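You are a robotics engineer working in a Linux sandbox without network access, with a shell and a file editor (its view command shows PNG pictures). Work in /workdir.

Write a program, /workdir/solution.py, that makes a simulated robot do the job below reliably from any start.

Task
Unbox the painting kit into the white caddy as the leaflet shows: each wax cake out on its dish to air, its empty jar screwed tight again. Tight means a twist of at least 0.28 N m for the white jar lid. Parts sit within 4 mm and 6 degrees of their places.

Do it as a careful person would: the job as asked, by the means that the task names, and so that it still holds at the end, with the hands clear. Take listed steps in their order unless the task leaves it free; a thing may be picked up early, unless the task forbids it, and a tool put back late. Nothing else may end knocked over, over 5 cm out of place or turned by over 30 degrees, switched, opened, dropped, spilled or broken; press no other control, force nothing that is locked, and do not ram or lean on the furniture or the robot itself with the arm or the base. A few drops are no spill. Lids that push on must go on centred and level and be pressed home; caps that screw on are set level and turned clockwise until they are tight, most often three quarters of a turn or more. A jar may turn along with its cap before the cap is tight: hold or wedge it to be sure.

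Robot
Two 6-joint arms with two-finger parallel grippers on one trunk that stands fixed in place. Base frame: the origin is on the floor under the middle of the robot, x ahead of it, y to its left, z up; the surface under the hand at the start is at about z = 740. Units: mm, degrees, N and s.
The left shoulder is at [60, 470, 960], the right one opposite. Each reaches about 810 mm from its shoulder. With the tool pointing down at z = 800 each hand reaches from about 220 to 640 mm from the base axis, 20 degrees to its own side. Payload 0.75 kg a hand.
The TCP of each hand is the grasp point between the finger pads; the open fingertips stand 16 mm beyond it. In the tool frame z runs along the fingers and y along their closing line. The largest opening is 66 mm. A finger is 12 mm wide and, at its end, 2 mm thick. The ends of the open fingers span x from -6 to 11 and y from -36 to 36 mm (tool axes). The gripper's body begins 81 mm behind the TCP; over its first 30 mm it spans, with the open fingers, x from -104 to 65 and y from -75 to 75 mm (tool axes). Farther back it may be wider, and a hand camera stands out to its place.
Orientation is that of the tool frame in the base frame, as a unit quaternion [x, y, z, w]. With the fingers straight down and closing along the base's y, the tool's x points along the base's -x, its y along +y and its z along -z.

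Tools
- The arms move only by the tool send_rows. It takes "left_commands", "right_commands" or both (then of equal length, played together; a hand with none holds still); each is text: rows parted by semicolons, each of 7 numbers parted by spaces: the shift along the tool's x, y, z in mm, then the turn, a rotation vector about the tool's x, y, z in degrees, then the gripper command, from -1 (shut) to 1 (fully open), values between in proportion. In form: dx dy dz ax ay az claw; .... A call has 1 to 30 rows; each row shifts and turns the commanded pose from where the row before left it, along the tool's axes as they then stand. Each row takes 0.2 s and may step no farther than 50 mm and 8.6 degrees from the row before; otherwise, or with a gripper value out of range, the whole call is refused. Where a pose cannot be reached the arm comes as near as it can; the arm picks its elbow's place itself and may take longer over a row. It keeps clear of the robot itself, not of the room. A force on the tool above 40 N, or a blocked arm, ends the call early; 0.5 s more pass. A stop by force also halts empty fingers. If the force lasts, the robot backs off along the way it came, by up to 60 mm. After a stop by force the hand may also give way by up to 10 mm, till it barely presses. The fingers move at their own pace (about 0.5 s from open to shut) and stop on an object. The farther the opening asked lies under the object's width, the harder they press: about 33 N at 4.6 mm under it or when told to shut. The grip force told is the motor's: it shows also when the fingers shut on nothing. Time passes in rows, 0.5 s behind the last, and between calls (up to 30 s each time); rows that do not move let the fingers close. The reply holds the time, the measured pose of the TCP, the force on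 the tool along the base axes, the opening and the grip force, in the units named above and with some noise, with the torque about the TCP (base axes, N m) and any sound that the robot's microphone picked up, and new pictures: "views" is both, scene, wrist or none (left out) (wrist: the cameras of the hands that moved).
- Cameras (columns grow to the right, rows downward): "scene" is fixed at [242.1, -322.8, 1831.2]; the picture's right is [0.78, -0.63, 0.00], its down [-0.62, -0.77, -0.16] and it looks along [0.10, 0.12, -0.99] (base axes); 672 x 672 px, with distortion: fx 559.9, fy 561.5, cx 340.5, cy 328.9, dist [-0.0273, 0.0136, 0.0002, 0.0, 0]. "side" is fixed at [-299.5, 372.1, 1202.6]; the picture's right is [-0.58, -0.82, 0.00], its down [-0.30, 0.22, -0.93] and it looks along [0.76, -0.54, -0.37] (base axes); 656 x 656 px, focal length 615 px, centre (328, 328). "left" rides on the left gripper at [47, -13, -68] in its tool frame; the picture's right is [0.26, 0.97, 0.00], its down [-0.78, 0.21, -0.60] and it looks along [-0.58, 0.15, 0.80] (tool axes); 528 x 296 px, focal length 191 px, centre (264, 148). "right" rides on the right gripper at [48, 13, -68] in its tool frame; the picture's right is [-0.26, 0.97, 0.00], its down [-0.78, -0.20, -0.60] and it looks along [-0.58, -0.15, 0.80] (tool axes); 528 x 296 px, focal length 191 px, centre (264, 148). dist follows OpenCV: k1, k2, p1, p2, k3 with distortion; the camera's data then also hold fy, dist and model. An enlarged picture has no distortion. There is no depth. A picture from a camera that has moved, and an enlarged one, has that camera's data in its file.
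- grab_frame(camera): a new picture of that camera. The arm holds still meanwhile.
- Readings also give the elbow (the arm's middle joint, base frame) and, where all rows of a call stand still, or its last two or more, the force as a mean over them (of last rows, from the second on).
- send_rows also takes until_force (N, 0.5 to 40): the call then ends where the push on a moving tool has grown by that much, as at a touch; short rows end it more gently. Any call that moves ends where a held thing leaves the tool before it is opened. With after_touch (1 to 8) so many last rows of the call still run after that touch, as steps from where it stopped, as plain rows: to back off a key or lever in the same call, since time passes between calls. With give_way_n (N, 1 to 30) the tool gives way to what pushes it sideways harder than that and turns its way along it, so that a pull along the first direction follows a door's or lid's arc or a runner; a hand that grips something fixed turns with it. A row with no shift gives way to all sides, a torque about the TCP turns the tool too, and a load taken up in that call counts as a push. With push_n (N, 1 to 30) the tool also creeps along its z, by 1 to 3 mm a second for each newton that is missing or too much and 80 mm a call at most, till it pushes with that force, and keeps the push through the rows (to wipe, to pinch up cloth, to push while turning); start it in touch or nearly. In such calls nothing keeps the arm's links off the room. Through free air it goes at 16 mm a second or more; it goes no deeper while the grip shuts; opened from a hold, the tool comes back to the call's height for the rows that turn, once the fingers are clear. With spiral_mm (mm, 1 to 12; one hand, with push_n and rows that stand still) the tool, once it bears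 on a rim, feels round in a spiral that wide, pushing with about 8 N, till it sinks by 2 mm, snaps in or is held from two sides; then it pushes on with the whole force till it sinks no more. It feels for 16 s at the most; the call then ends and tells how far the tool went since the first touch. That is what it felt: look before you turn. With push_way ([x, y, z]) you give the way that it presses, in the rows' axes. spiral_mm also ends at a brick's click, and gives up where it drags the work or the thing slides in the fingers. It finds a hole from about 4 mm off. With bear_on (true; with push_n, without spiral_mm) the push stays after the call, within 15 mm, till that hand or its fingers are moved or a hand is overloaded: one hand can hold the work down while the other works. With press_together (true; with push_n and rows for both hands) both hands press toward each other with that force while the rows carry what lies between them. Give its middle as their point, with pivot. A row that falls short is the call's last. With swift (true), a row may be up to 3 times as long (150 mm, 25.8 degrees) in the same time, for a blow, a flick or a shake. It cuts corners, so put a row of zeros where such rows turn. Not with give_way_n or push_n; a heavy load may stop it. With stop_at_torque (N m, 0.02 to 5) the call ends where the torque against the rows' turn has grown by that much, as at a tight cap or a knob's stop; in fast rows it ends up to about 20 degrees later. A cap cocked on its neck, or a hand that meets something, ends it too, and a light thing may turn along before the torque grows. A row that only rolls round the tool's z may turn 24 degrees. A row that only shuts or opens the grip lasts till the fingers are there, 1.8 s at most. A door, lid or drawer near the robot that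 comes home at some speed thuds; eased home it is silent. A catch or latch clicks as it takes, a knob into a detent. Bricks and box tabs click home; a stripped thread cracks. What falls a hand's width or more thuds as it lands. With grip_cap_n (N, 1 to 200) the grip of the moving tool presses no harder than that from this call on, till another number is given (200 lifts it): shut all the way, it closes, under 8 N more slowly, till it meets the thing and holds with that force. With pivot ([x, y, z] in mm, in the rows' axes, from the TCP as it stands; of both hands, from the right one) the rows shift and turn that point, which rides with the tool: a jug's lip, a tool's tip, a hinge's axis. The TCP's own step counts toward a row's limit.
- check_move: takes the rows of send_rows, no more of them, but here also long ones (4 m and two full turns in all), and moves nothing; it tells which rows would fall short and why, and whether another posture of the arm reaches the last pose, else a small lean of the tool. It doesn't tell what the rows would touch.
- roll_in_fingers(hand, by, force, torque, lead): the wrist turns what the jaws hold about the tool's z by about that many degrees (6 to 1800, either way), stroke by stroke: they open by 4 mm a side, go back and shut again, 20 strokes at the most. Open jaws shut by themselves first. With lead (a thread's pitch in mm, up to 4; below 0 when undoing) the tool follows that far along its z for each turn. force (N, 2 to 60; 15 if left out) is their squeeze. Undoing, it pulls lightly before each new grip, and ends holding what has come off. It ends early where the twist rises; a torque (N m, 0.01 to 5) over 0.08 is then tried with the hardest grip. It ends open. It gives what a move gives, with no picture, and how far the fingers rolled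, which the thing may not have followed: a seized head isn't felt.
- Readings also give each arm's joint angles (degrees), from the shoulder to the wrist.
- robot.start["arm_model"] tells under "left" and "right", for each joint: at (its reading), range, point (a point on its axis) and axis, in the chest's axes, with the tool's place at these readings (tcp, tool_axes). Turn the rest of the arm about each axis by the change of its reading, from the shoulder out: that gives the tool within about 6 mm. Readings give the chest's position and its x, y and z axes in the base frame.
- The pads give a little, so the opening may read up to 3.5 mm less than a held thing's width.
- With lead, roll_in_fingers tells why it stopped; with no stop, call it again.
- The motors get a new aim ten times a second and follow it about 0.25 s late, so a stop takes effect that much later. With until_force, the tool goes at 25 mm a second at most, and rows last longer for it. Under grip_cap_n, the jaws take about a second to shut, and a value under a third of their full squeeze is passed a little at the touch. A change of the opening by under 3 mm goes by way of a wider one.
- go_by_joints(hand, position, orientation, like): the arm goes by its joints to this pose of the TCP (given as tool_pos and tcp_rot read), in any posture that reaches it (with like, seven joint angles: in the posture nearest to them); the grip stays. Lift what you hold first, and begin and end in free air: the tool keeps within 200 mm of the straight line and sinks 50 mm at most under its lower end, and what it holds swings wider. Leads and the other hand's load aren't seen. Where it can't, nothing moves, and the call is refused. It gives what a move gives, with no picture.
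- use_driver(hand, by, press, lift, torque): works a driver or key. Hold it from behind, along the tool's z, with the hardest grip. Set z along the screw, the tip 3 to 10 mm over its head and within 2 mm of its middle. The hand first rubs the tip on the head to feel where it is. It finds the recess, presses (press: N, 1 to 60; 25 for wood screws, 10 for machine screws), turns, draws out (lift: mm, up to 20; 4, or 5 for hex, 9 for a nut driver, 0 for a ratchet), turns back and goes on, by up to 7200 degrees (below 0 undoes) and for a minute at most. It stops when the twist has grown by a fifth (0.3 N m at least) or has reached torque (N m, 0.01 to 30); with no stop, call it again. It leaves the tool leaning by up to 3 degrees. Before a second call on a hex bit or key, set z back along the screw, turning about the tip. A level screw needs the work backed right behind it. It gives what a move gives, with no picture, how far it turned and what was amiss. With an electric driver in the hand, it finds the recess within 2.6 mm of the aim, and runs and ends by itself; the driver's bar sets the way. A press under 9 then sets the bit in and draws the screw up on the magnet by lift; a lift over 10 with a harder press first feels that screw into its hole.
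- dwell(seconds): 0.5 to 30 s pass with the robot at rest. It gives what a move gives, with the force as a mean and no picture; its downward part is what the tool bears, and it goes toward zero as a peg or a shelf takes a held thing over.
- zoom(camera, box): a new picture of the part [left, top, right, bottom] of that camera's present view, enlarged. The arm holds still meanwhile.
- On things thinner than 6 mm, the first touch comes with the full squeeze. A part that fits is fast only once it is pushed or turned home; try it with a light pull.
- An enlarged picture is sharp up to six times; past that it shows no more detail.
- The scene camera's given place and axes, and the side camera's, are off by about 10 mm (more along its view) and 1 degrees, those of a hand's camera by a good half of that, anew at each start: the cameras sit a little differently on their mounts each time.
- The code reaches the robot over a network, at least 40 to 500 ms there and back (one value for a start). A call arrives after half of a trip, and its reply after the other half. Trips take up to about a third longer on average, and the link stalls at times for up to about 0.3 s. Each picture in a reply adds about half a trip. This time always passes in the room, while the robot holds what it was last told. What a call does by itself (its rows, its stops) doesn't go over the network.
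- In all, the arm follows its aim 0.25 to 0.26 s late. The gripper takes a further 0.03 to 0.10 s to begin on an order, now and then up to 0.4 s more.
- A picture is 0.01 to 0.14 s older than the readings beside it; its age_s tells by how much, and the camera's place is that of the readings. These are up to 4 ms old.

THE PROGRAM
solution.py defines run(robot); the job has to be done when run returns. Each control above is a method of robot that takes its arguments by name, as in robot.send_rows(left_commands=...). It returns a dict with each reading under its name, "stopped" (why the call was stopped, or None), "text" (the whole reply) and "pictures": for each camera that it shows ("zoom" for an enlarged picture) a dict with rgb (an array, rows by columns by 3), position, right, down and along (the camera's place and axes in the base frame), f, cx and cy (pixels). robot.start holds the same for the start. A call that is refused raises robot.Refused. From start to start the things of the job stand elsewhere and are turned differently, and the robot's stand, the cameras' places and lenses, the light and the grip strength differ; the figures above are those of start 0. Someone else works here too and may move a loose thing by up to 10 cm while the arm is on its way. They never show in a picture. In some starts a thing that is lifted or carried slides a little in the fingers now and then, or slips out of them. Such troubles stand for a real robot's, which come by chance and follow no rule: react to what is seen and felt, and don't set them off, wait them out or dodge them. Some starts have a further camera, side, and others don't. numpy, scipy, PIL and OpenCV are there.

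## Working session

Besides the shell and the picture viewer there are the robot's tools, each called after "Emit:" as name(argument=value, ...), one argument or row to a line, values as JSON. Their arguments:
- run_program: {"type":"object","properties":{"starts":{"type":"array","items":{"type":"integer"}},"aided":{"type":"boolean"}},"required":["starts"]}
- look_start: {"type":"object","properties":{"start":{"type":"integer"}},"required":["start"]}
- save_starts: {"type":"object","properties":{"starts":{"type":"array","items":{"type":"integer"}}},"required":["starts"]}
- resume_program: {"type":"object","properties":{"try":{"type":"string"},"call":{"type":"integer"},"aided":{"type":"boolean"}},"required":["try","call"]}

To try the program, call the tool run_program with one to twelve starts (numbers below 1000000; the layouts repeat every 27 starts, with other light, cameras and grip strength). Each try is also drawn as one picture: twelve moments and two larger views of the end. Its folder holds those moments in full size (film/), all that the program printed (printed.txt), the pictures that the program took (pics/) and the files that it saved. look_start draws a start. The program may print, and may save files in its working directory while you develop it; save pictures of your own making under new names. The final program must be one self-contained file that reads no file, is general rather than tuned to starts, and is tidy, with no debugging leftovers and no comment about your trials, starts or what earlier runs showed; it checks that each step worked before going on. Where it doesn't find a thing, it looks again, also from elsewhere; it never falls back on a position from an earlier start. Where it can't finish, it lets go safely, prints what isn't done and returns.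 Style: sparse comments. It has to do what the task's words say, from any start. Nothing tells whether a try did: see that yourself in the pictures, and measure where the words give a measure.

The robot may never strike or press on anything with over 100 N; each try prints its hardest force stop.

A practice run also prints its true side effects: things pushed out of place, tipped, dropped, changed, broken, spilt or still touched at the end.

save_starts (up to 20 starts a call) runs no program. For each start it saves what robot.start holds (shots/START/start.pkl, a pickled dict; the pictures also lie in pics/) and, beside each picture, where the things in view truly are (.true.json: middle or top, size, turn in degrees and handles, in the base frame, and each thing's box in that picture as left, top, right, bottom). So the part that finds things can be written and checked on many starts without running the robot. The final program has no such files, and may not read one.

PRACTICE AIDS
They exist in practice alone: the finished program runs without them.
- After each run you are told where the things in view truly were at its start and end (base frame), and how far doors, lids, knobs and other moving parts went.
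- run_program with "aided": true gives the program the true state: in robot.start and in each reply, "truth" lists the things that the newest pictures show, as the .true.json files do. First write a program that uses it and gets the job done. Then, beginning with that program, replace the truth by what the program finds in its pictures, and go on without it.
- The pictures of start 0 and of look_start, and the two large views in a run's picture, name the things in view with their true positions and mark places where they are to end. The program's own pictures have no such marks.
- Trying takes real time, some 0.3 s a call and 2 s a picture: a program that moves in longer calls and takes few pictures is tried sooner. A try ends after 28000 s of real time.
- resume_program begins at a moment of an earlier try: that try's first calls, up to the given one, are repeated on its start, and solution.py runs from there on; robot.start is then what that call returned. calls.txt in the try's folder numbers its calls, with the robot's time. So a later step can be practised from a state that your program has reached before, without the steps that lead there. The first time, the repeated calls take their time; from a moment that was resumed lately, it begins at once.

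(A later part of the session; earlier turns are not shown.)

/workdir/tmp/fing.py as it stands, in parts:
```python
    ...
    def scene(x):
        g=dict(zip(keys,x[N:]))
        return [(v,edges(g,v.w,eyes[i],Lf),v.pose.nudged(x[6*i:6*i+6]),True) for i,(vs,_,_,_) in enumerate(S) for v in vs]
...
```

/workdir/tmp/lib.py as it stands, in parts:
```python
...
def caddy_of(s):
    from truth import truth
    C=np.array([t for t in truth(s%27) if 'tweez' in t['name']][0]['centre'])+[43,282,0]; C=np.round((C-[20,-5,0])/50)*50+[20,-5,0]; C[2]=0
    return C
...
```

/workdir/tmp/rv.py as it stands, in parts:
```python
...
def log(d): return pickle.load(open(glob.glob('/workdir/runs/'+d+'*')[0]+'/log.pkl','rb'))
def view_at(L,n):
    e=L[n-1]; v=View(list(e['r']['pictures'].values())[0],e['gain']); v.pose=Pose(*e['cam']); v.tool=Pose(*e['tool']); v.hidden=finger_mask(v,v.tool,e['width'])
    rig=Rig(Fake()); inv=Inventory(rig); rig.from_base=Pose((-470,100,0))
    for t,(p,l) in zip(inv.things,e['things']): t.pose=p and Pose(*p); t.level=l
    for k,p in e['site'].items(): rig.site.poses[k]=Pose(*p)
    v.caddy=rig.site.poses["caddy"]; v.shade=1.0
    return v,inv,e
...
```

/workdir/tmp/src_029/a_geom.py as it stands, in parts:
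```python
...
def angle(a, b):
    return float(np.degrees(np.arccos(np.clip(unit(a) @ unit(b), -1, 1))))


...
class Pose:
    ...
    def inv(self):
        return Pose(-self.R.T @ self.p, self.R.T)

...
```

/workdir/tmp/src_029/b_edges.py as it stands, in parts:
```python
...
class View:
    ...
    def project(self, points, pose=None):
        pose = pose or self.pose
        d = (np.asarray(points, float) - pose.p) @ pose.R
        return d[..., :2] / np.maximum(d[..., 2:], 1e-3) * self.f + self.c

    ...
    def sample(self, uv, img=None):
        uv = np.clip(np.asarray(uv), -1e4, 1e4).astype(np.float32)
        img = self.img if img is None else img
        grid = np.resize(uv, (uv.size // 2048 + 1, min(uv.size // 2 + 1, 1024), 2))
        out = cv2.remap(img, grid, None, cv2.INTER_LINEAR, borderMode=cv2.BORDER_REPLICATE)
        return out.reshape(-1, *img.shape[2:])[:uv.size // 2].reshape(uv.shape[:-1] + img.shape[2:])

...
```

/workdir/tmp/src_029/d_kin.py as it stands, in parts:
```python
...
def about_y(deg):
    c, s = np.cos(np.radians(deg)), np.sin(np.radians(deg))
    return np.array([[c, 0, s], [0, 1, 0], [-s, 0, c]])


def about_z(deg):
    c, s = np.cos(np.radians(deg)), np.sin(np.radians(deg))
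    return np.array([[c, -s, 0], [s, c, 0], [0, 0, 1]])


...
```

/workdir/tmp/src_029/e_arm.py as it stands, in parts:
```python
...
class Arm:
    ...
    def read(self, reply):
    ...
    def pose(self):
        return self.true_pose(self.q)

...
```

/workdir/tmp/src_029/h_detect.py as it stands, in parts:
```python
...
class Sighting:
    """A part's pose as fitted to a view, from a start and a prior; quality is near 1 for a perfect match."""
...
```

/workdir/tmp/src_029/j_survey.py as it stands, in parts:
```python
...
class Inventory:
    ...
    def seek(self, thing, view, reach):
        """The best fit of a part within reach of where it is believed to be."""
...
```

```bash
cd /workdir && grep -n "" runs/029_start79/out.txt | sed -n '/TRANSFER.*tweezers/,$p' | grep -v "settle\|     [pbjl]" | cut -c1-400 | head -75
```

```text
304:TRANSFER 401 t 745.7 real 1010 tweezers right -22 68 [ -43.04 -282.15  773.5 ] -> [ 65.   0. 817.] final 4+2 q [ 21.  26. 116. -24.  21.  41.] [ 51.  58.  66. -91.  49. -65.]
305:  look 403 right  [ 0.11  0.35  0.3   0.12 -0.07  0.  ] F [-4.3 -2.6  0.6]
306:  seek tweezers q 0.94 shown 0.92 tint 0.99 [ -42.75 -283.58  773.48] tilt 90.0 err [ 0.25 -0.58 -0.52] true tilt 90 yaw 90.0 
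309:  look 407 right  [ 0.01  0.11 -0.36  0.02  0.02  0.  ] F [0.9 0.3 2.1]
310:  seek tweezers q 0.77 shown 0.58 tint 0.89 [ -38.27 -285.99  768.23] tilt 90.1 err [ 4.73 -2.99 -5.77] true tilt 90 yaw 90.0 LEANS
311:TROUBLE 407 Replan the tweezers is not where it was thought to be
312:TRANSFER 407 t 762.2 real 1023 tweezers right -22 68 [ -38.27 -285.99  768.23] -> [ 65.   0. 817.] final 3+2 q [ 22.  27. 115. -31.  24.  48.] [ 51.  58.  66. -91.  49. -65.]
313:  look 409 right  [-0.02 -0.2   0.47 -0.04  0.01  0.05] F [-0.5 -0.9 -3.1]
314:  seek tweezers q 0.93 shown 0.70 tint 0.97 [ -37.52 -284.81  769.09] tilt 90.9 err [ 5.48 -1.81 -4.91] true tilt 90 yaw 90.0 LEANS
317:  look 413 right  [-0.02  0.09 -0.4   0.01  0.03  0.02] F [-0.3  0.1  3.2]
318:  seek tweezers q 0.79 shown 0.50 tint 0.82 [ -37.38 -286.21  768.88] tilt 90.5 err [ 5.62 -3.21 -5.12] true tilt 90 yaw 90.0 LEANS
320:  grip 415 (0, 30) 8.7 F [-0.6 -0.5  1.2]
321:  look 419 right  [ 0.25 -0.49  0.33 -0.24 -0.05 -0.18] F [-4.1 -5.8  1.4]
322:  hold q 0.48 shown 0.29 d [ 0.23  0.04  0.1   0.07 -0.07  0.15] w 8.7 [ 62.78   1.45 884.54] tilt 0.4 err [ 5.78  0.45 -5.46] true tilt 1 yaw -89.0
323:  look 423 right  [ 0.11 -0.03  0.11 -0.01 -0.01 -0.04] F [-1.7 -0.8  2.1]
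324:  hold q 0.75 shown 0.29 d [ 5.7  -0.05 -6.81 -0.4   0.39 -0.77] w 8.7 [ 59.69   2.59 876.82] tilt 0.4 err [1.69 0.59 2.82] true tilt 1 yaw -89.0
325:  ease False (43.7, 0.9) (-5.0 2.7 59.4 F0) (-3.0 -0.5 46.2 F2) (-1.3 0.6 46.2 F3) (-1.0 0.6 46.2 F3) (-0.4 0.6 46.1 F4) (0.7 0.7 45.7 F4) (0.8 0.7 45.8 F5) (0.8 0.7 45.8 F4)
326:  look 433 right  [ 0.2   0.05  0.15 -0.01 -0.03 -0.05] F [-4.4 -5.8  0.2]
327:  hold q 0.78 shown 0.32 d [-2.59  0.02  1.03  0.11  0.    0.22] w 8.7 [ 64.37   0.54 864.69] tilt 0.6 err [ 2.37  0.54 -0.31] true tilt 2 yaw -89.0
328:  ease False (43.7, 0.9) (-1.0 1.1 47.2 F0) (-0.9 0.6 45.5 F2) (0.7 -0.9 44.6 F2) (1.1 -0.3 44.7 F1) (0.5 0.4 44.8 F1) (-0.1 0.2 43.4 F2) (0.0 0.3 43.4 F2) (0.5 0.5 43.3 F4) (0.6 0.6 43.3 F5) (0.8 0.8 43.3 F4) (0.8 0.7 43.3 F4)
329:   ! 444 send_rows ['the right tool went since the first touch: [0.4, 0.4, -3.6]']
330:  FELT 18 [ 0.21  1.52 -3.26  0.2  -0.07 -0.57] [0.8 0.8 0.1]
331:  ease False (43.7, 0.9) (1.1 2.4 40.1 F0) (1.6 3.7 39.7 F3) (2.5 3.5 39.5 F5) (0.4 1.8 39.3 F1) (0.6 1.7 39.2 F3) (1.0 2.1 39.5 F10) (1.4 0.0 39.1 F10) (1.9 -0.4 39.3 F14)
332:  look 455 right  [-0.18 -0.12  0.07 -0.11  0.04  0.04] F [0.9 0.6 1.4]
333:  hold q 0.73 shown 0.26 d [ 0.61 -0.11 -0.48  0.41 -6.23  1.8 ] w 8.7 [ 64.06   0.97 865.54] tilt 6.6 err [ 1.06  0.97 -3.46] true tilt 5 yaw -88.0
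334:  ease False (43.7, 0.9) (-7.4 3.1 48.6 F0) (-5.2 2.2 47.2 F2) (-2.9 0.9 46.8 F1) (-1.4 -1.3 44.7 F2) (0.6 -0.4 45.2 F2) (-0.6 0.5 43.9 F1) (-0.6 0.1 42.1 F2) (0.4 0.2 40.4 F1) (1.0 0.7 39.7 F7) (1.8 1.7 39.7 F12)
335:   ! 465 send_rows ['the right tool went since the first touch: [-1.2, -1.4, -36.2]', 'stopped in row 1 (right hand): it sank and bears again, or is held from two sides; the commanded pose is now the measured one']
336:  FELT 11 [ -1.05  -1.45 -36.27  -0.15   8.55  -0.64] [-2.5 -3.8  0.8]
337:  ease False (43.7, 0.9) (-8.4 0.1 3.2 F1) (-6.7 3.2 9.6 F15)
338:  grip 468 (22,) 21.7 F [-6.4 -7.5 13.1]
339:  look 470 right  [-0.01 -0.61  0.14 -0.01 -0.06 -0.05] F [ 1.5  1.7 -3.7]
340:  seek tweezers q 0.37 shown 0.23 tint 1.00 [ 43.69  12.65 803.5 ] tilt 90.0 err [-23.31  10.65 -13.5 ] true tilt 5 yaw -90.0 
341:  => placed [0. 0. 0.]
342:SURVEY 478 t 875.6 C [520. -55.   0.] [('right carton', array([ -25.14, -285.04,    0.  ]))]
353:     tweezers [ 62.05 440.02 742.5 ] tilt 90.0 err [ -4.95 438.02 -74.5 ] true tilt 5 yaw -90.0 
354:TRANSFER 478 t 875.6 real 1212 tweezers left 2 2 [ 62.05 440.02 742.5 ] -> [-137.    90.   751.5]  20+1 q [ 8. 53. 64.  3. 64.  8.] [ 52.  48.  71.   3.  58. 142.]
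355:  look 480 left NOT FIXED [0. 0. 0. 0. 0. 0.] F [-9.  -4.5  7.6]
356:  seek tweezers q 0.58 shown 0.53 tint 0.81 [ 31.8  444.61 742.5 ] tilt 90.0 err [-35.2  442.61 -74.5 ] true tilt 5 yaw -90.0 
357:TROUBLE 480 Trouble the tweezers has moved
358:  grip 481 (31.3,) 30.6 F [-8.4 -2.6  4.3]
359:SURVEY 490 t 920.2 C [520. -55.   0.] [('right carton', array([ -25.14, -285.04,    0.  ]))]
370:     tweezers [202.55 449.09 742.5 ] tilt 90.0 err [135.55 447.09 -74.5 ] true tilt 5 yaw -90.0 
371:TRANSFER 490 t 920.2 real 1305 tweezers left -26 -26 [202.55 449.09 742.5 ] -> [-137.    30.   751.5]  22+4 q [ 6. 61. 52. -1. 40.  6.] [ 50.  48.  77.  29.  37. -57.]
372:  look 493 left NOT FIXED [0. 0. 0. 0. 0. 0.] F [-7.3  0.3  1. ]
373:  seek tweezers q 0.63 shown 0.92 tint 1.00 [204.18 452.73 742.5 ] tilt 90.0 err [137.18 450.73 -74.5 ] true tilt 5 yaw -90.0 
374:TROUBLE 493 Replan the tweezers is not where it was thought to be
375:TRANSFER 493 t 950.9 real 1340 tweezers left -26 -26 [204.18 452.73 742.5 ] -> [-137.    30.   751.5]  22+4 q [ 6. 61. 51. -1. 41.  8.] [ 50.  48.  77.  29.  37. -57.]
376:  look 495 left NOT FIXED [0. 0. 0. 0. 0. 0.] F [ 1.4  0.3 -3.3]
377:  seek tweezers q 0.60 shown 0.88 tint 0.99 [204.36 453.11 742.51] tilt 90.0 err [137.36 451.11 -74.49] true tilt 5 yaw -90.0 
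380:  look 504 left NOT FIXED [0. 0. 0. 0. 0. 0.] F [12.4 -0.9  7.3]
381:  seek tweezers q 0.56 shown 1.00 tint 0.97 [213.67 454.86 742.5 ] tilt 90.0 err [146.67 452.86 -74.5 ] true tilt 5 yaw -90.0 
382:TROUBLE 504 Replan the tweezers is not where it was thought to be
383:TRANSFER 504 t 977.1 real 1426 tweezers left 30 30 [213.67 454.86 742.5 ] -> [-137.   -30.   751.5]  33+1 q [   6.   62.   51.   -4.   36. -168.] [ 54.  56.  61.  29.  40. 128.]
384:  look 507 left NOT FIXED [0. 0. 0. 0. 0. 0.] F [ 0.1 -0.1  2.4]
385:  seek tweezers q 0.53 shown 1.00 tint 0.61 [213.46 454.07 742.51] tilt 90.0 err [146.46 452.07 -74.49] true tilt 5 yaw -90.0 
387:   ! 514 send_rows ['stopped in row 6 (left hand): the force on the tool passed its limit at 45 N (the readings are from after the stop); the commanded pose is now the measured one']
389:  look 517 left NOT FIXED [0. 0. 0. 0. 0. 0.] F [-8.9  0.9 34. ]
390:  seek tweezers q 0.51 shown 1.00 tint 0.52 [213.28 454.7  742.49] tilt 90.0 err [146.28 452.7  -74.51] true tilt 5 yaw -90.0 
391:   ! 519 send_rows ['stopped in row 6 (left hand): the force on the tool passed its limit at 45 N (the readings are from after the stop); the commanded pose is now the measured one']
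393:  grip 522 (0, 30) 2.7 F [ 0.2 -0.8  2.3]
394:  grip 523 (22,) 21.7 F [-7.5 -0.1  0.5]
395:TROUBLE 523 Trouble the fingers missed the tweezers
396:  grip 524 (31.7,) 31.7 F [ 4.9 -0.9  3.3]
397:SURVEY 534 t 1044.1 C [520. -55.   0.] [('right carton', array([ -25.14, -285.04,    0.  ]))]
408:     tweezers [197.56 452.02 742.5 ] tilt 90.0 err [130.56 450.02 -74.5 ] true tilt 5 yaw -90.0 
409:TRANSFER 534 t 1044.1 real 1648 tweezers left -26 -26 [197.56 452.02 742.5 ] -> [-137.    30.   751.5]  21+4 q [ 6. 59. 55.  0. 39.  5.] [ 50.  48.  77.  29.  37. -57.]
410:  look 537 left NOT FIXED [0. 0. 0. 0. 0. 0.] F [-3.5  0.8  0.7]
411:  seek tweezers q 0.62 shown 0.48 tint 0.67 [188.99 454.81 742.51] tilt 90.0 err [121.99 452.81 -74.49] true tilt 5 yaw -90.0 
412:TROUBLE 537 Replan the tweezers is not where it was thought to be
413:TRANSFER 537 t 1074.2 real 1684 tweezers left 26 26 [188.99 454.81 742.51] -> [-137.     0.   751.5]  21+1 q [   7.   56.   61.   -6.   36. -162.] [ 52.  51.  70.  26.  39. 127.]
414:  look 540 left NOT FIXED [0. 0. 0. 0. 0. 0.] F [-0.7 -0.2  1.3]
415:  seek tweezers q 0.61 shown 1.00 tint 0.71 [194.34 452.71 742.5 ] tilt 90.0 err [127.34 450.71 -74.5 ] true tilt 5 yaw -90.0 
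418:  look 549 left NOT FIXED [0. 0. 0. 0. 0. 0.] F [-7.4  0.9  0.5]
419:  seek tweezers q 0.55 shown 1.00 tint 0.74 [193.28 452.19 742.51] tilt 90.0 err [126.28 450.19 -74.49] true tilt 5 yaw -90.0 
421:  grip 553 (0, 30) 3.4 F [1.1 0.8 2.8]
```

```bash
cd /workdir && cat tmp/rv.py; cat tmp/t32.py
```

```text
# replay helpers: log(d), view_at(L,n) -> (view, inv)
exec(open('/workdir/tmp/lib.py').read())
class Fake:
    def __init__(s): s.start=pickle.load(open('/workdir/shots/0/start.pkl','rb'))
def log(d): return pickle.load(open(glob.glob('/workdir/runs/'+d+'*')[0]+'/log.pkl','rb'))
def view_at(L,n):
    e=L[n-1]; v=View(list(e['r']['pictures'].values())[0],e['gain']); v.pose=Pose(*e['cam']); v.tool=Pose(*e['tool']); v.hidden=finger_mask(v,v.tool,e['width'])
    rig=Rig(Fake()); inv=Inventory(rig); rig.from_base=Pose((-470,100,0))
    for t,(p,l) in zip(inv.things,e['things']): t.pose=p and Pose(*p); t.level=l
    for k,p in e['site'].items(): rig.site.poses[k]=Pose(*p)
    v.caddy=rig.site.poses["caddy"]; v.shade=1.0
    return v,inv,e
def overlay(L,n,k=2,site=False):
    v,inv,e=view_at(L,n); im=draw(v,np.zeros((0,3)),k=k)
    for i,p in e.get('sights',[]):
        p=Pose(*p); th=inv.things[i]; draw(v,th.outline(p.inv()(v.pose.p)).moved(p),k=k,im=im)
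    if site: ed=inv.rig.site.edges(v); draw(v,ed,k=k,im=im,ok=np.zeros(len(ed),bool))
    cv2.putText(im,str(n),(5,20),0,0.7,(255,255,0),2)
    return im
if __name__=='__main__' and len(sys.argv)>2 and sys.argv[0].endswith('rv.py'):
    ims=[]
    for a in sys.argv[1:]:
        if 'start' in a: L=log(a)
        else: ims.append(overlay(L,int(a.rstrip('s')),1.5 if len(sys.argv)<7 else 1,a.endswith('s')))
    mont(ims,2 if len(ims)<5 else 3,'/workdir/tmp/m.png')
# benchmark of seek on logged looks: t32.py build | run
exec(open('/workdir/tmp/rv.py').read().split("if __name__")[0])
import time,os
if sys.argv[1]=='build':
    B=[]
    for d in sorted(glob.glob('runs/02[4-9]*')):
        if not os.path.exists(d+'/log.pkl'): continue
        L=pickle.load(open(d+'/log.pkl','rb')); C=caddy_of(int(d.split('start')[1]))
        for n,e in enumerate(L,1):
            if 'sights' in e and e['load'] is None and 'things' in e and e['r'].get('truth') and e['things'][e['sights'][0][0]][0]:
                B.append((d[5:],n,C,e))
    pickle.dump(B,open('tmp/seeks.pkl','wb')); print(len(B))
else:
    B=pickle.load(open('tmp/seeks.pkl','rb')); k,m=(int(a) for a in sys.argv[2:4]); t0=time.time(); bad=0
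    for d,n,C,e in B[k::m]:
        v,inv,e=view_at([e],1); th=inv.things[e['sights'][0][0]]
        key={'jar':'wax jar','lilac tray':'tray','wax cake':'cake'}.get(th.noun,th.noun)
        c=[t for t in e['r']['truth'] if key in t['name'] and 'lid' not in t['name'] and (not th.colour or th.colour in t['name'])]
        if not c: continue
        t=min(c,key=lambda t:norm(np.array(t['centre'])-C-th.pose.p))
        def err(p): return norm(p.p-np.array(t['centre'])+C-p.R[:,2]*1.5*(th.noun=='jar')),abs(angle(p.R[:,2],Z)-t['tilt'])
        s=inv.seek(th,v,100); a,b=err(s.pose); r=inv.recheck(th,v)
        if a>2.6 or b>4 or s.quality<0.45:
            bad+=1; print(d[1:3],d[-2:],n,th.name,'prior %.0f/%.0f'%err(th.pose),'re q%.2f sh%.2f t%.2f seen%.2f ev%.0f'%(r.quality,r.share,r.tint,r.shown,r.evidence),'-> %.0f/%.0f'%(a,b),'same' if s.quality==r.quality else 'q%.2f sh%.2f t%.2f seen%.2f ev%.0f'%(s.quality,s.share,s.tint,s.shown,s.evidence))
    print('bad',bad,'of',len(B[k::m]),'%.0fs'%(time.time()-t0))
```

```bash
cd /workdir && cat > tmp/t41.py <<'E'
exec(open('/workdir/tmp/rv.py').read().split("if __name__")[0])
L=log(sys.argv[1]); n=int(sys.argv[2]); v,inv,e=view_at(L,n); th=inv.things[int(sys.argv[3])]
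_init=Sighting.__init__
def init(s,thing,view,around,start,*a,**k):
    _init(s,thing,view,around,start,*a,**k); print('  ',start.p.round(1),'->',s.pose.p.round(1),'tilt %.0f'%angle(s.pose.R[:,2],Z),'lev',s.level,'q%.2f sh%.2f t%.2f seen%.2f ev%.1f'%(s.quality,s.share,s.tint,s.shown,s.evidence))
Sighting.__init__=init
print('prior',th.pose.p,'eye',v.pose.p); s=inv.seek(th,v,int(sys.argv[4])); print(s.pose.p,s.quality,s.level)
E
python3 tmp/t41.py 029_start79 407 10 10 && python3 tmp/rv.py 029_start79 403 407 423 470
```

```text
prior [ -42.75 -283.58  773.48] eye [-127.98 -264.63  835.12]
   [ -42.8 -283.6  773.5] -> [ -41.6 -284.7  773.5] tilt 90 lev True q0.61 sh0.61 t0.91 seen0.53 ev20.7
   [ -42.8 -283.6  773.5] -> [ -41.6 -284.7  773.5] tilt 90 lev True q0.61 sh0.61 t0.92 seen0.53 ev20.7
   [ -41.6 -284.7  773.5] -> [ -39.8 -285.6  769.4] tilt 90 lev False q0.87 sh0.87 t0.89 seen0.58 ev36.7
[ -38.27 -285.99  768.23] 0.7747044917257683 False
```

View /workdir/tmp/m.png

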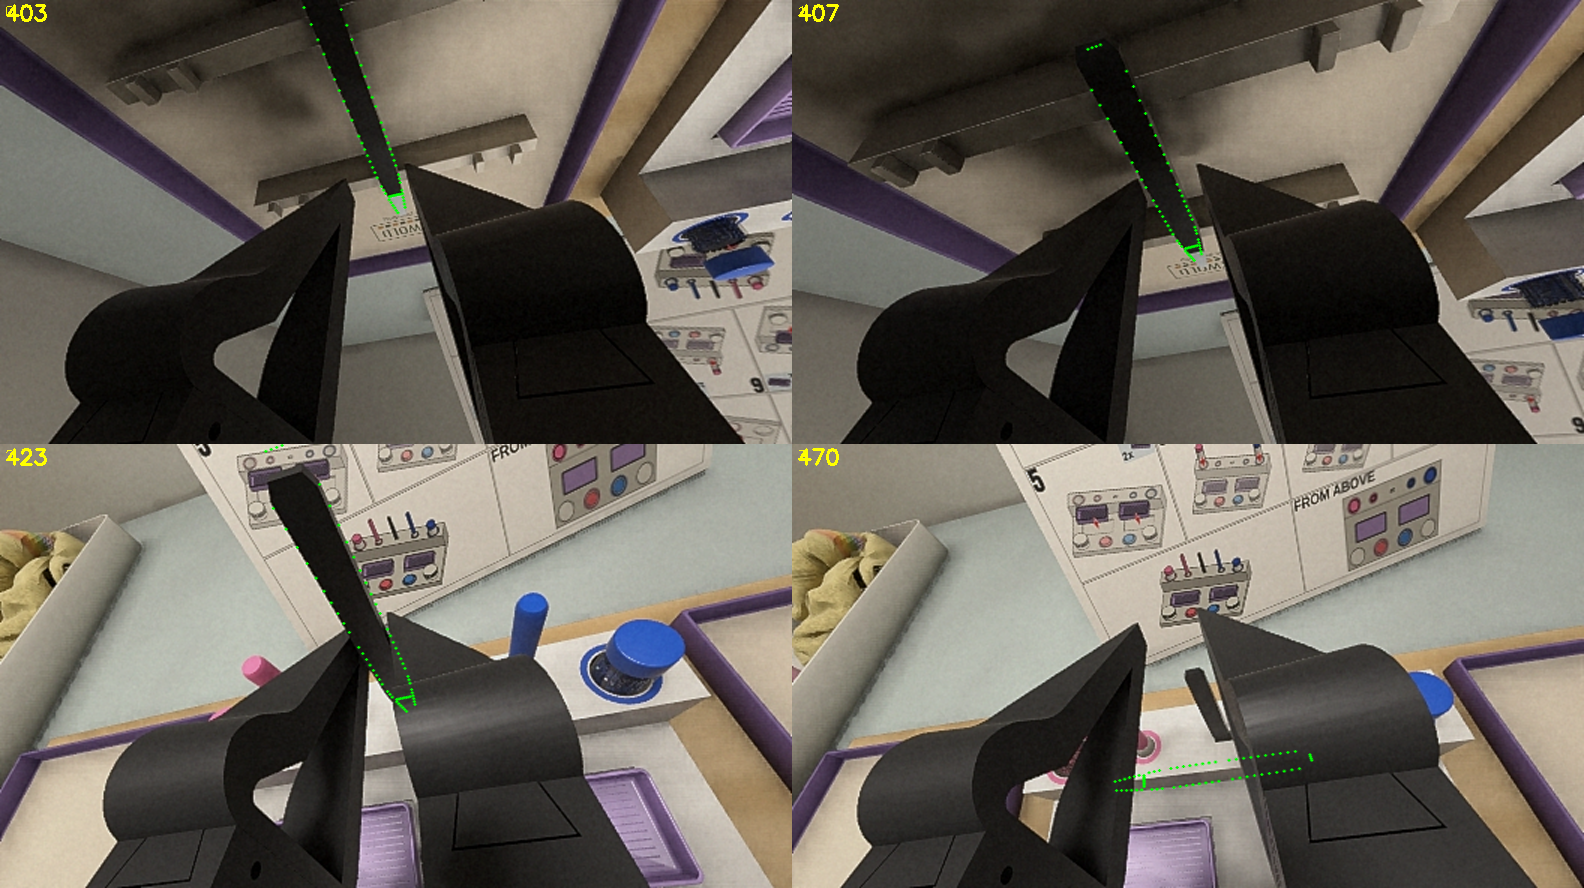

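```bash
cd /workdir && python3 - <<'E'
import json,glob
j=json.load(open(sorted(glob.glob('shots/0/pics/*scene.true.json'))[0]))
for t in (j if isinstance(j,list) else j.get('things',j)):
    if 'tweez' in t['name'] or 'pen' in t['name']: print(t)
E
cat > tmp/t42.py <<'E'
exec(open('/workdir/tmp/rv.py').read().split("if __name__")[0])
import os
B=[]
for d in sorted(glob.glob('runs/02[6-9]*')):
    if not os.path.exists(d+'/log.pkl'): continue
    L=pickle.load(open(d+'/log.pkl','rb')); C=caddy_of(int(d.split('start')[1]))
    for n,e in enumerate(L,1):
        if 'sights' in e and e['sights'][0][0]==10 and e['r'].get('truth'):
            t=[t for t in e['r']['truth'] if 'tweez' in t['name']]
            if t: B.append((d[5:],n,C,e,t[0]))
pickle.dump(B,open('tmp/tw.pkl','wb')); print(len(B))
ims=[]
for d,n,C,e,t in B:
    if e['load'] is None and t['tilt']==90 and e['cam'][0][2]<850:
        v,inv,e=view_at([e],1); p=Pose((0,0,0),about_z(180+t['yaw']-90)@about_y(90)); p.p=np.array(t['centre'],float)-C; p.p[2]=773.5
        s=Pose(*e['sights'][0][1]); p.p[1]=s.p[1]+(s.p[2]-773.5)*0.3; 
        zs,ys=np.mgrid[-70:70:0.125,-12:12:0.125]
        pts=p(np.stack([0*zs,ys,zs],-1)); ims.append(np.clip(255*(v.sample(v.project(pts))/255)**0.55,0,255).astype(np.uint8))
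print(len(ims)); im=np.hstack(ims[::max(len(ims)//8,1)][:8]); cv2.imwrite('tmp/m.png',im[...,::-1])
E
python3 tmp/t42.py
```

```text
{'name': 'pink placing pen', 'centre': [427.0, -382.0, 778.0], 'size': [13.0, 13.0, 120.0], 'yaw': 90.0, 'tilt': 90, 'foot_top_z': [771.0, 785.0], 'box': [410, 370, 461, 413]}
{'name': 'blue placing pen', 'centre': [427.0, -492.0, 778.0], 'size': [13.0, 13.0, 120.0], 'yaw': 90.0, 'tilt': 90, 'foot_top_z': [771.0, 785.0], 'box': [449, 416, 501, 462]}
{'name': 'guarded tweezers', 'centre': [427.0, -437.0, 774.0], 'size': [10.0, 5.0, 120.0], 'yaw': 90.0, 'tilt': 90, 'foot_top_z': [771.0, 777.0], 'box': [429, 392, 480, 437]}
167
56
```

View /workdir/tmp/m.png

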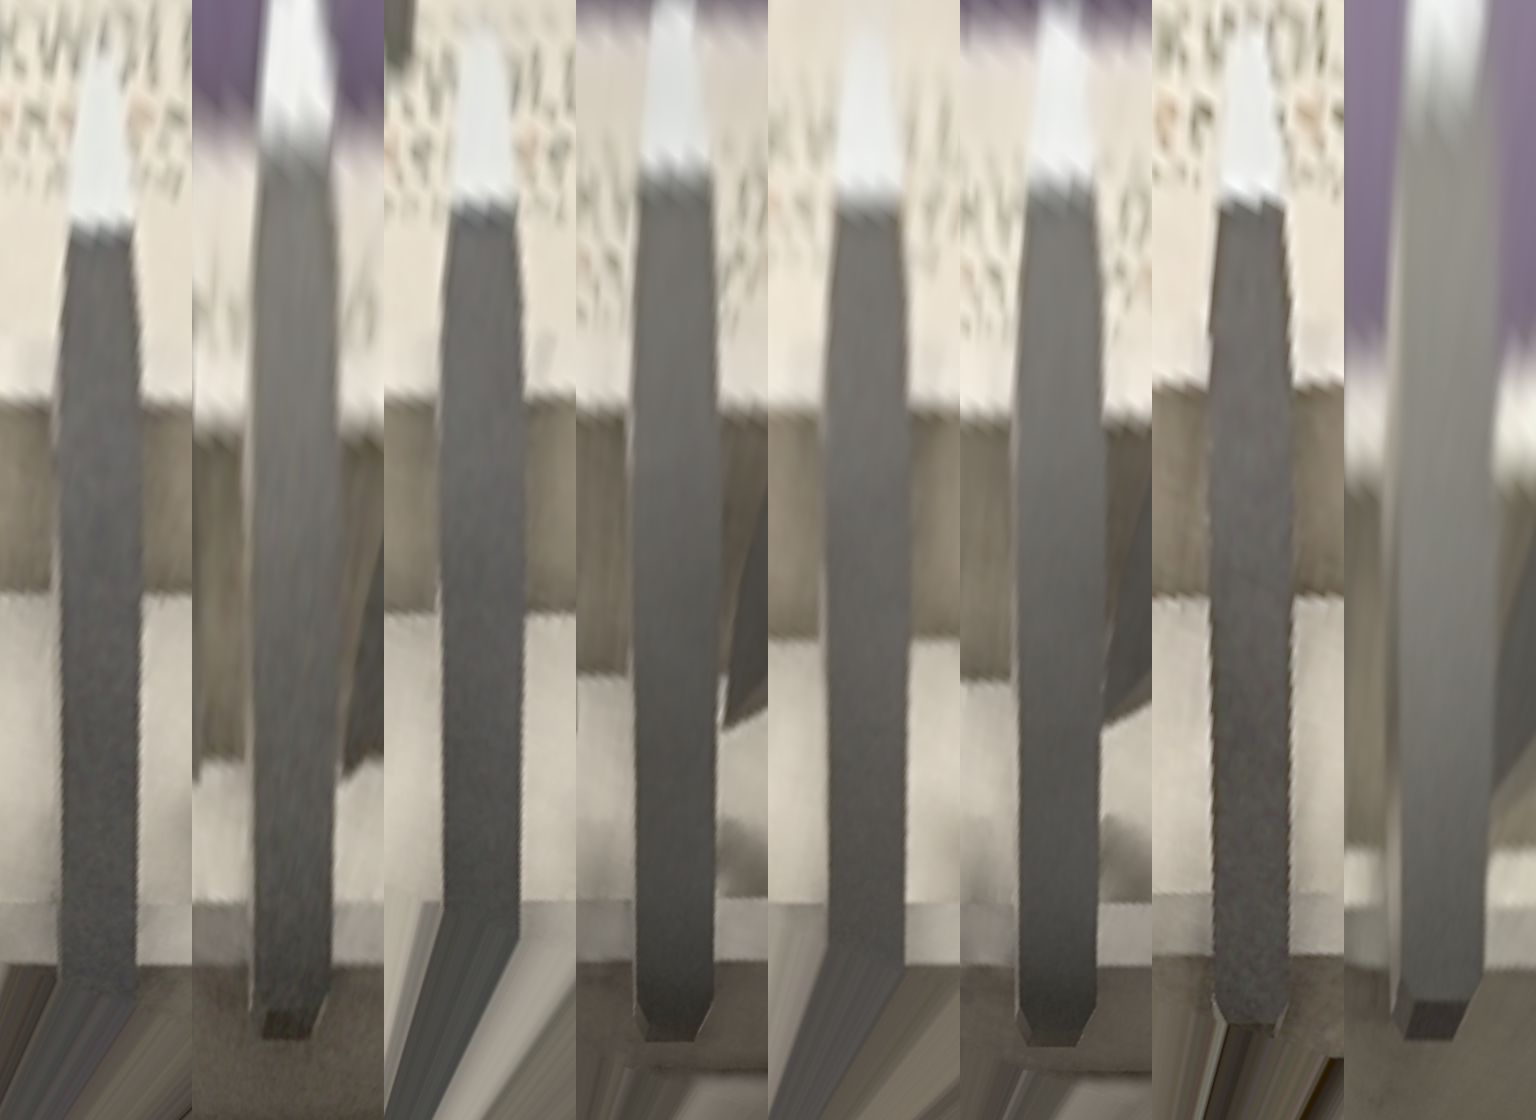

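```bash
cd /workdir && wc -l src/*.py
```

```text
   173 src/a_geom.py
   196 src/b_edges.py
   169 src/c_model.py
   106 src/d_kin.py
   342 src/e_arm.py
    95 src/f_overhead.py
   226 src/g_things.py
   164 src/h_detect.py
   276 src/i_plan.py
   164 src/j_survey.py
   335 src/k_handling.py
   279 src/l_jars.py
    95 src/m_job.py
    12 src/z_main.py
  2632 total
```

```bash
cd /workdir && cat src/m_job.py src/z_main.py
```

```text
# ---------------------------------------------------------------- the job

class Job:
    def __init__(self, robot):
        self.rig = Rig(robot)
        self.stock = Inventory(self.rig)
        self.hands = Handler(self.rig, self.stock)

    def begin(self):
        arms = self.rig.arms.values()
        for arm in arms:
            arm.anchor()
        if not any(self.rig.follow({arm: joint_line(arm, parked(arm)) for arm in arms}) for _ in range(2)):
            raise Trouble("the arms could not clear the view")
        if not any(self.stock.overhead.locate() for _ in range(3)):
            raise Trouble("the caddy is not to be seen")
        self.stock.survey()
        self.rig.from_base = self.stock.overhead.base_frame()

    def survey(self):
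        self.hands.park()
        self.stock.survey()

    def attempt(self, step, *arguments):
        """Runs a step; if it fails, frees the hands and looks at everything afresh."""
        try:
            step(*arguments)
            return True
        except Replan as trouble:
            self.hands.report(trouble)
            return True
        except (Trouble, self.rig.robot.Refused) as trouble:
            self.hands.report(trouble)
            self.hands.back_off()
            self.survey()
            return False

    def advance(self, thing):
        move = self.stock.planner.next_transfer(thing)
        if move is None:
            self.hands.inspect(thing)
            move = self.stock.planner.next_transfer(thing)
        if move is not None:
            self.hands.transfer(move)
        elif isinstance(thing, Cake):
            self.hands.nudge(thing)
        else:
            raise Trouble("there is no way to take the %s to its place" % thing.name)

    def set_aside(self, thing):
        move = self.stock.planner.aside(thing, thing.pose.p) or self.stock.planner.next_transfer(thing)
        if move is None:
            raise Trouble("there is no way to lift the %s" % thing.name)
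        self.hands.transfer(move)

    def find(self, thing):
        """Looks for a missing part from above, from close by, and, if it is a cake, in the jars and under the trays."""
        self.survey()
        if thing.pose is None:
            self.attempt(self.hands.sweep, thing)
        for cover in [t for t in self.stock.things if isinstance(t, (Jar, Tray)) and isinstance(thing, Cake)]:
            for _ in range(3):
                unchecked = not cover.tight if isinstance(cover, Jar) else not cover.level
                if thing.pose is None and cover.pose is not None and unchecked and self.attempt(self.set_aside, cover):
                    self.survey()

    def put_away(self, thing):
        failures = 0
        for _ in range(12):
            if thing.pose is None:
                self.find(thing)
            if thing.placed or thing.pose is None or failures > 3:
                return
            failures += not self.attempt(self.advance, thing)

    def run(self):
        """Goes by the leaflet's order, and checks each of its steps from above."""
        self.begin()
        things = self.stock.things
        rounds = dict.fromkeys(things, 0)
        while any(not t.placed and rounds[t] < 3 for t in things):
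            thing = next(t for t in things if not t.placed and rounds[t] < 3)
            rounds[thing] += 1
            self.put_away(thing)
            if all(t.placed or rounds[t] == 3 for t in things if type(t) is type(thing)):
                self.survey()

    def let_go(self):
        for step in (self.hands.back_off, self.hands.park):
            try:
                step()
            except (Trouble, self.rig.robot.Refused) as trouble:
                print("Could not clear the hand:", trouble)


def run(robot):
    job = Job(robot)
    try:
        job.run()
    except (Trouble, Defeat, robot.Refused) as trouble:
        print("Giving up:", trouble)
    finally:
        job.let_go()
    left = [thing.name for thing in job.stock.things if not thing.placed]
    print("Not done: " + ", ".join(left) if left else "All parts are in the caddy, and both lids are tight.")
```

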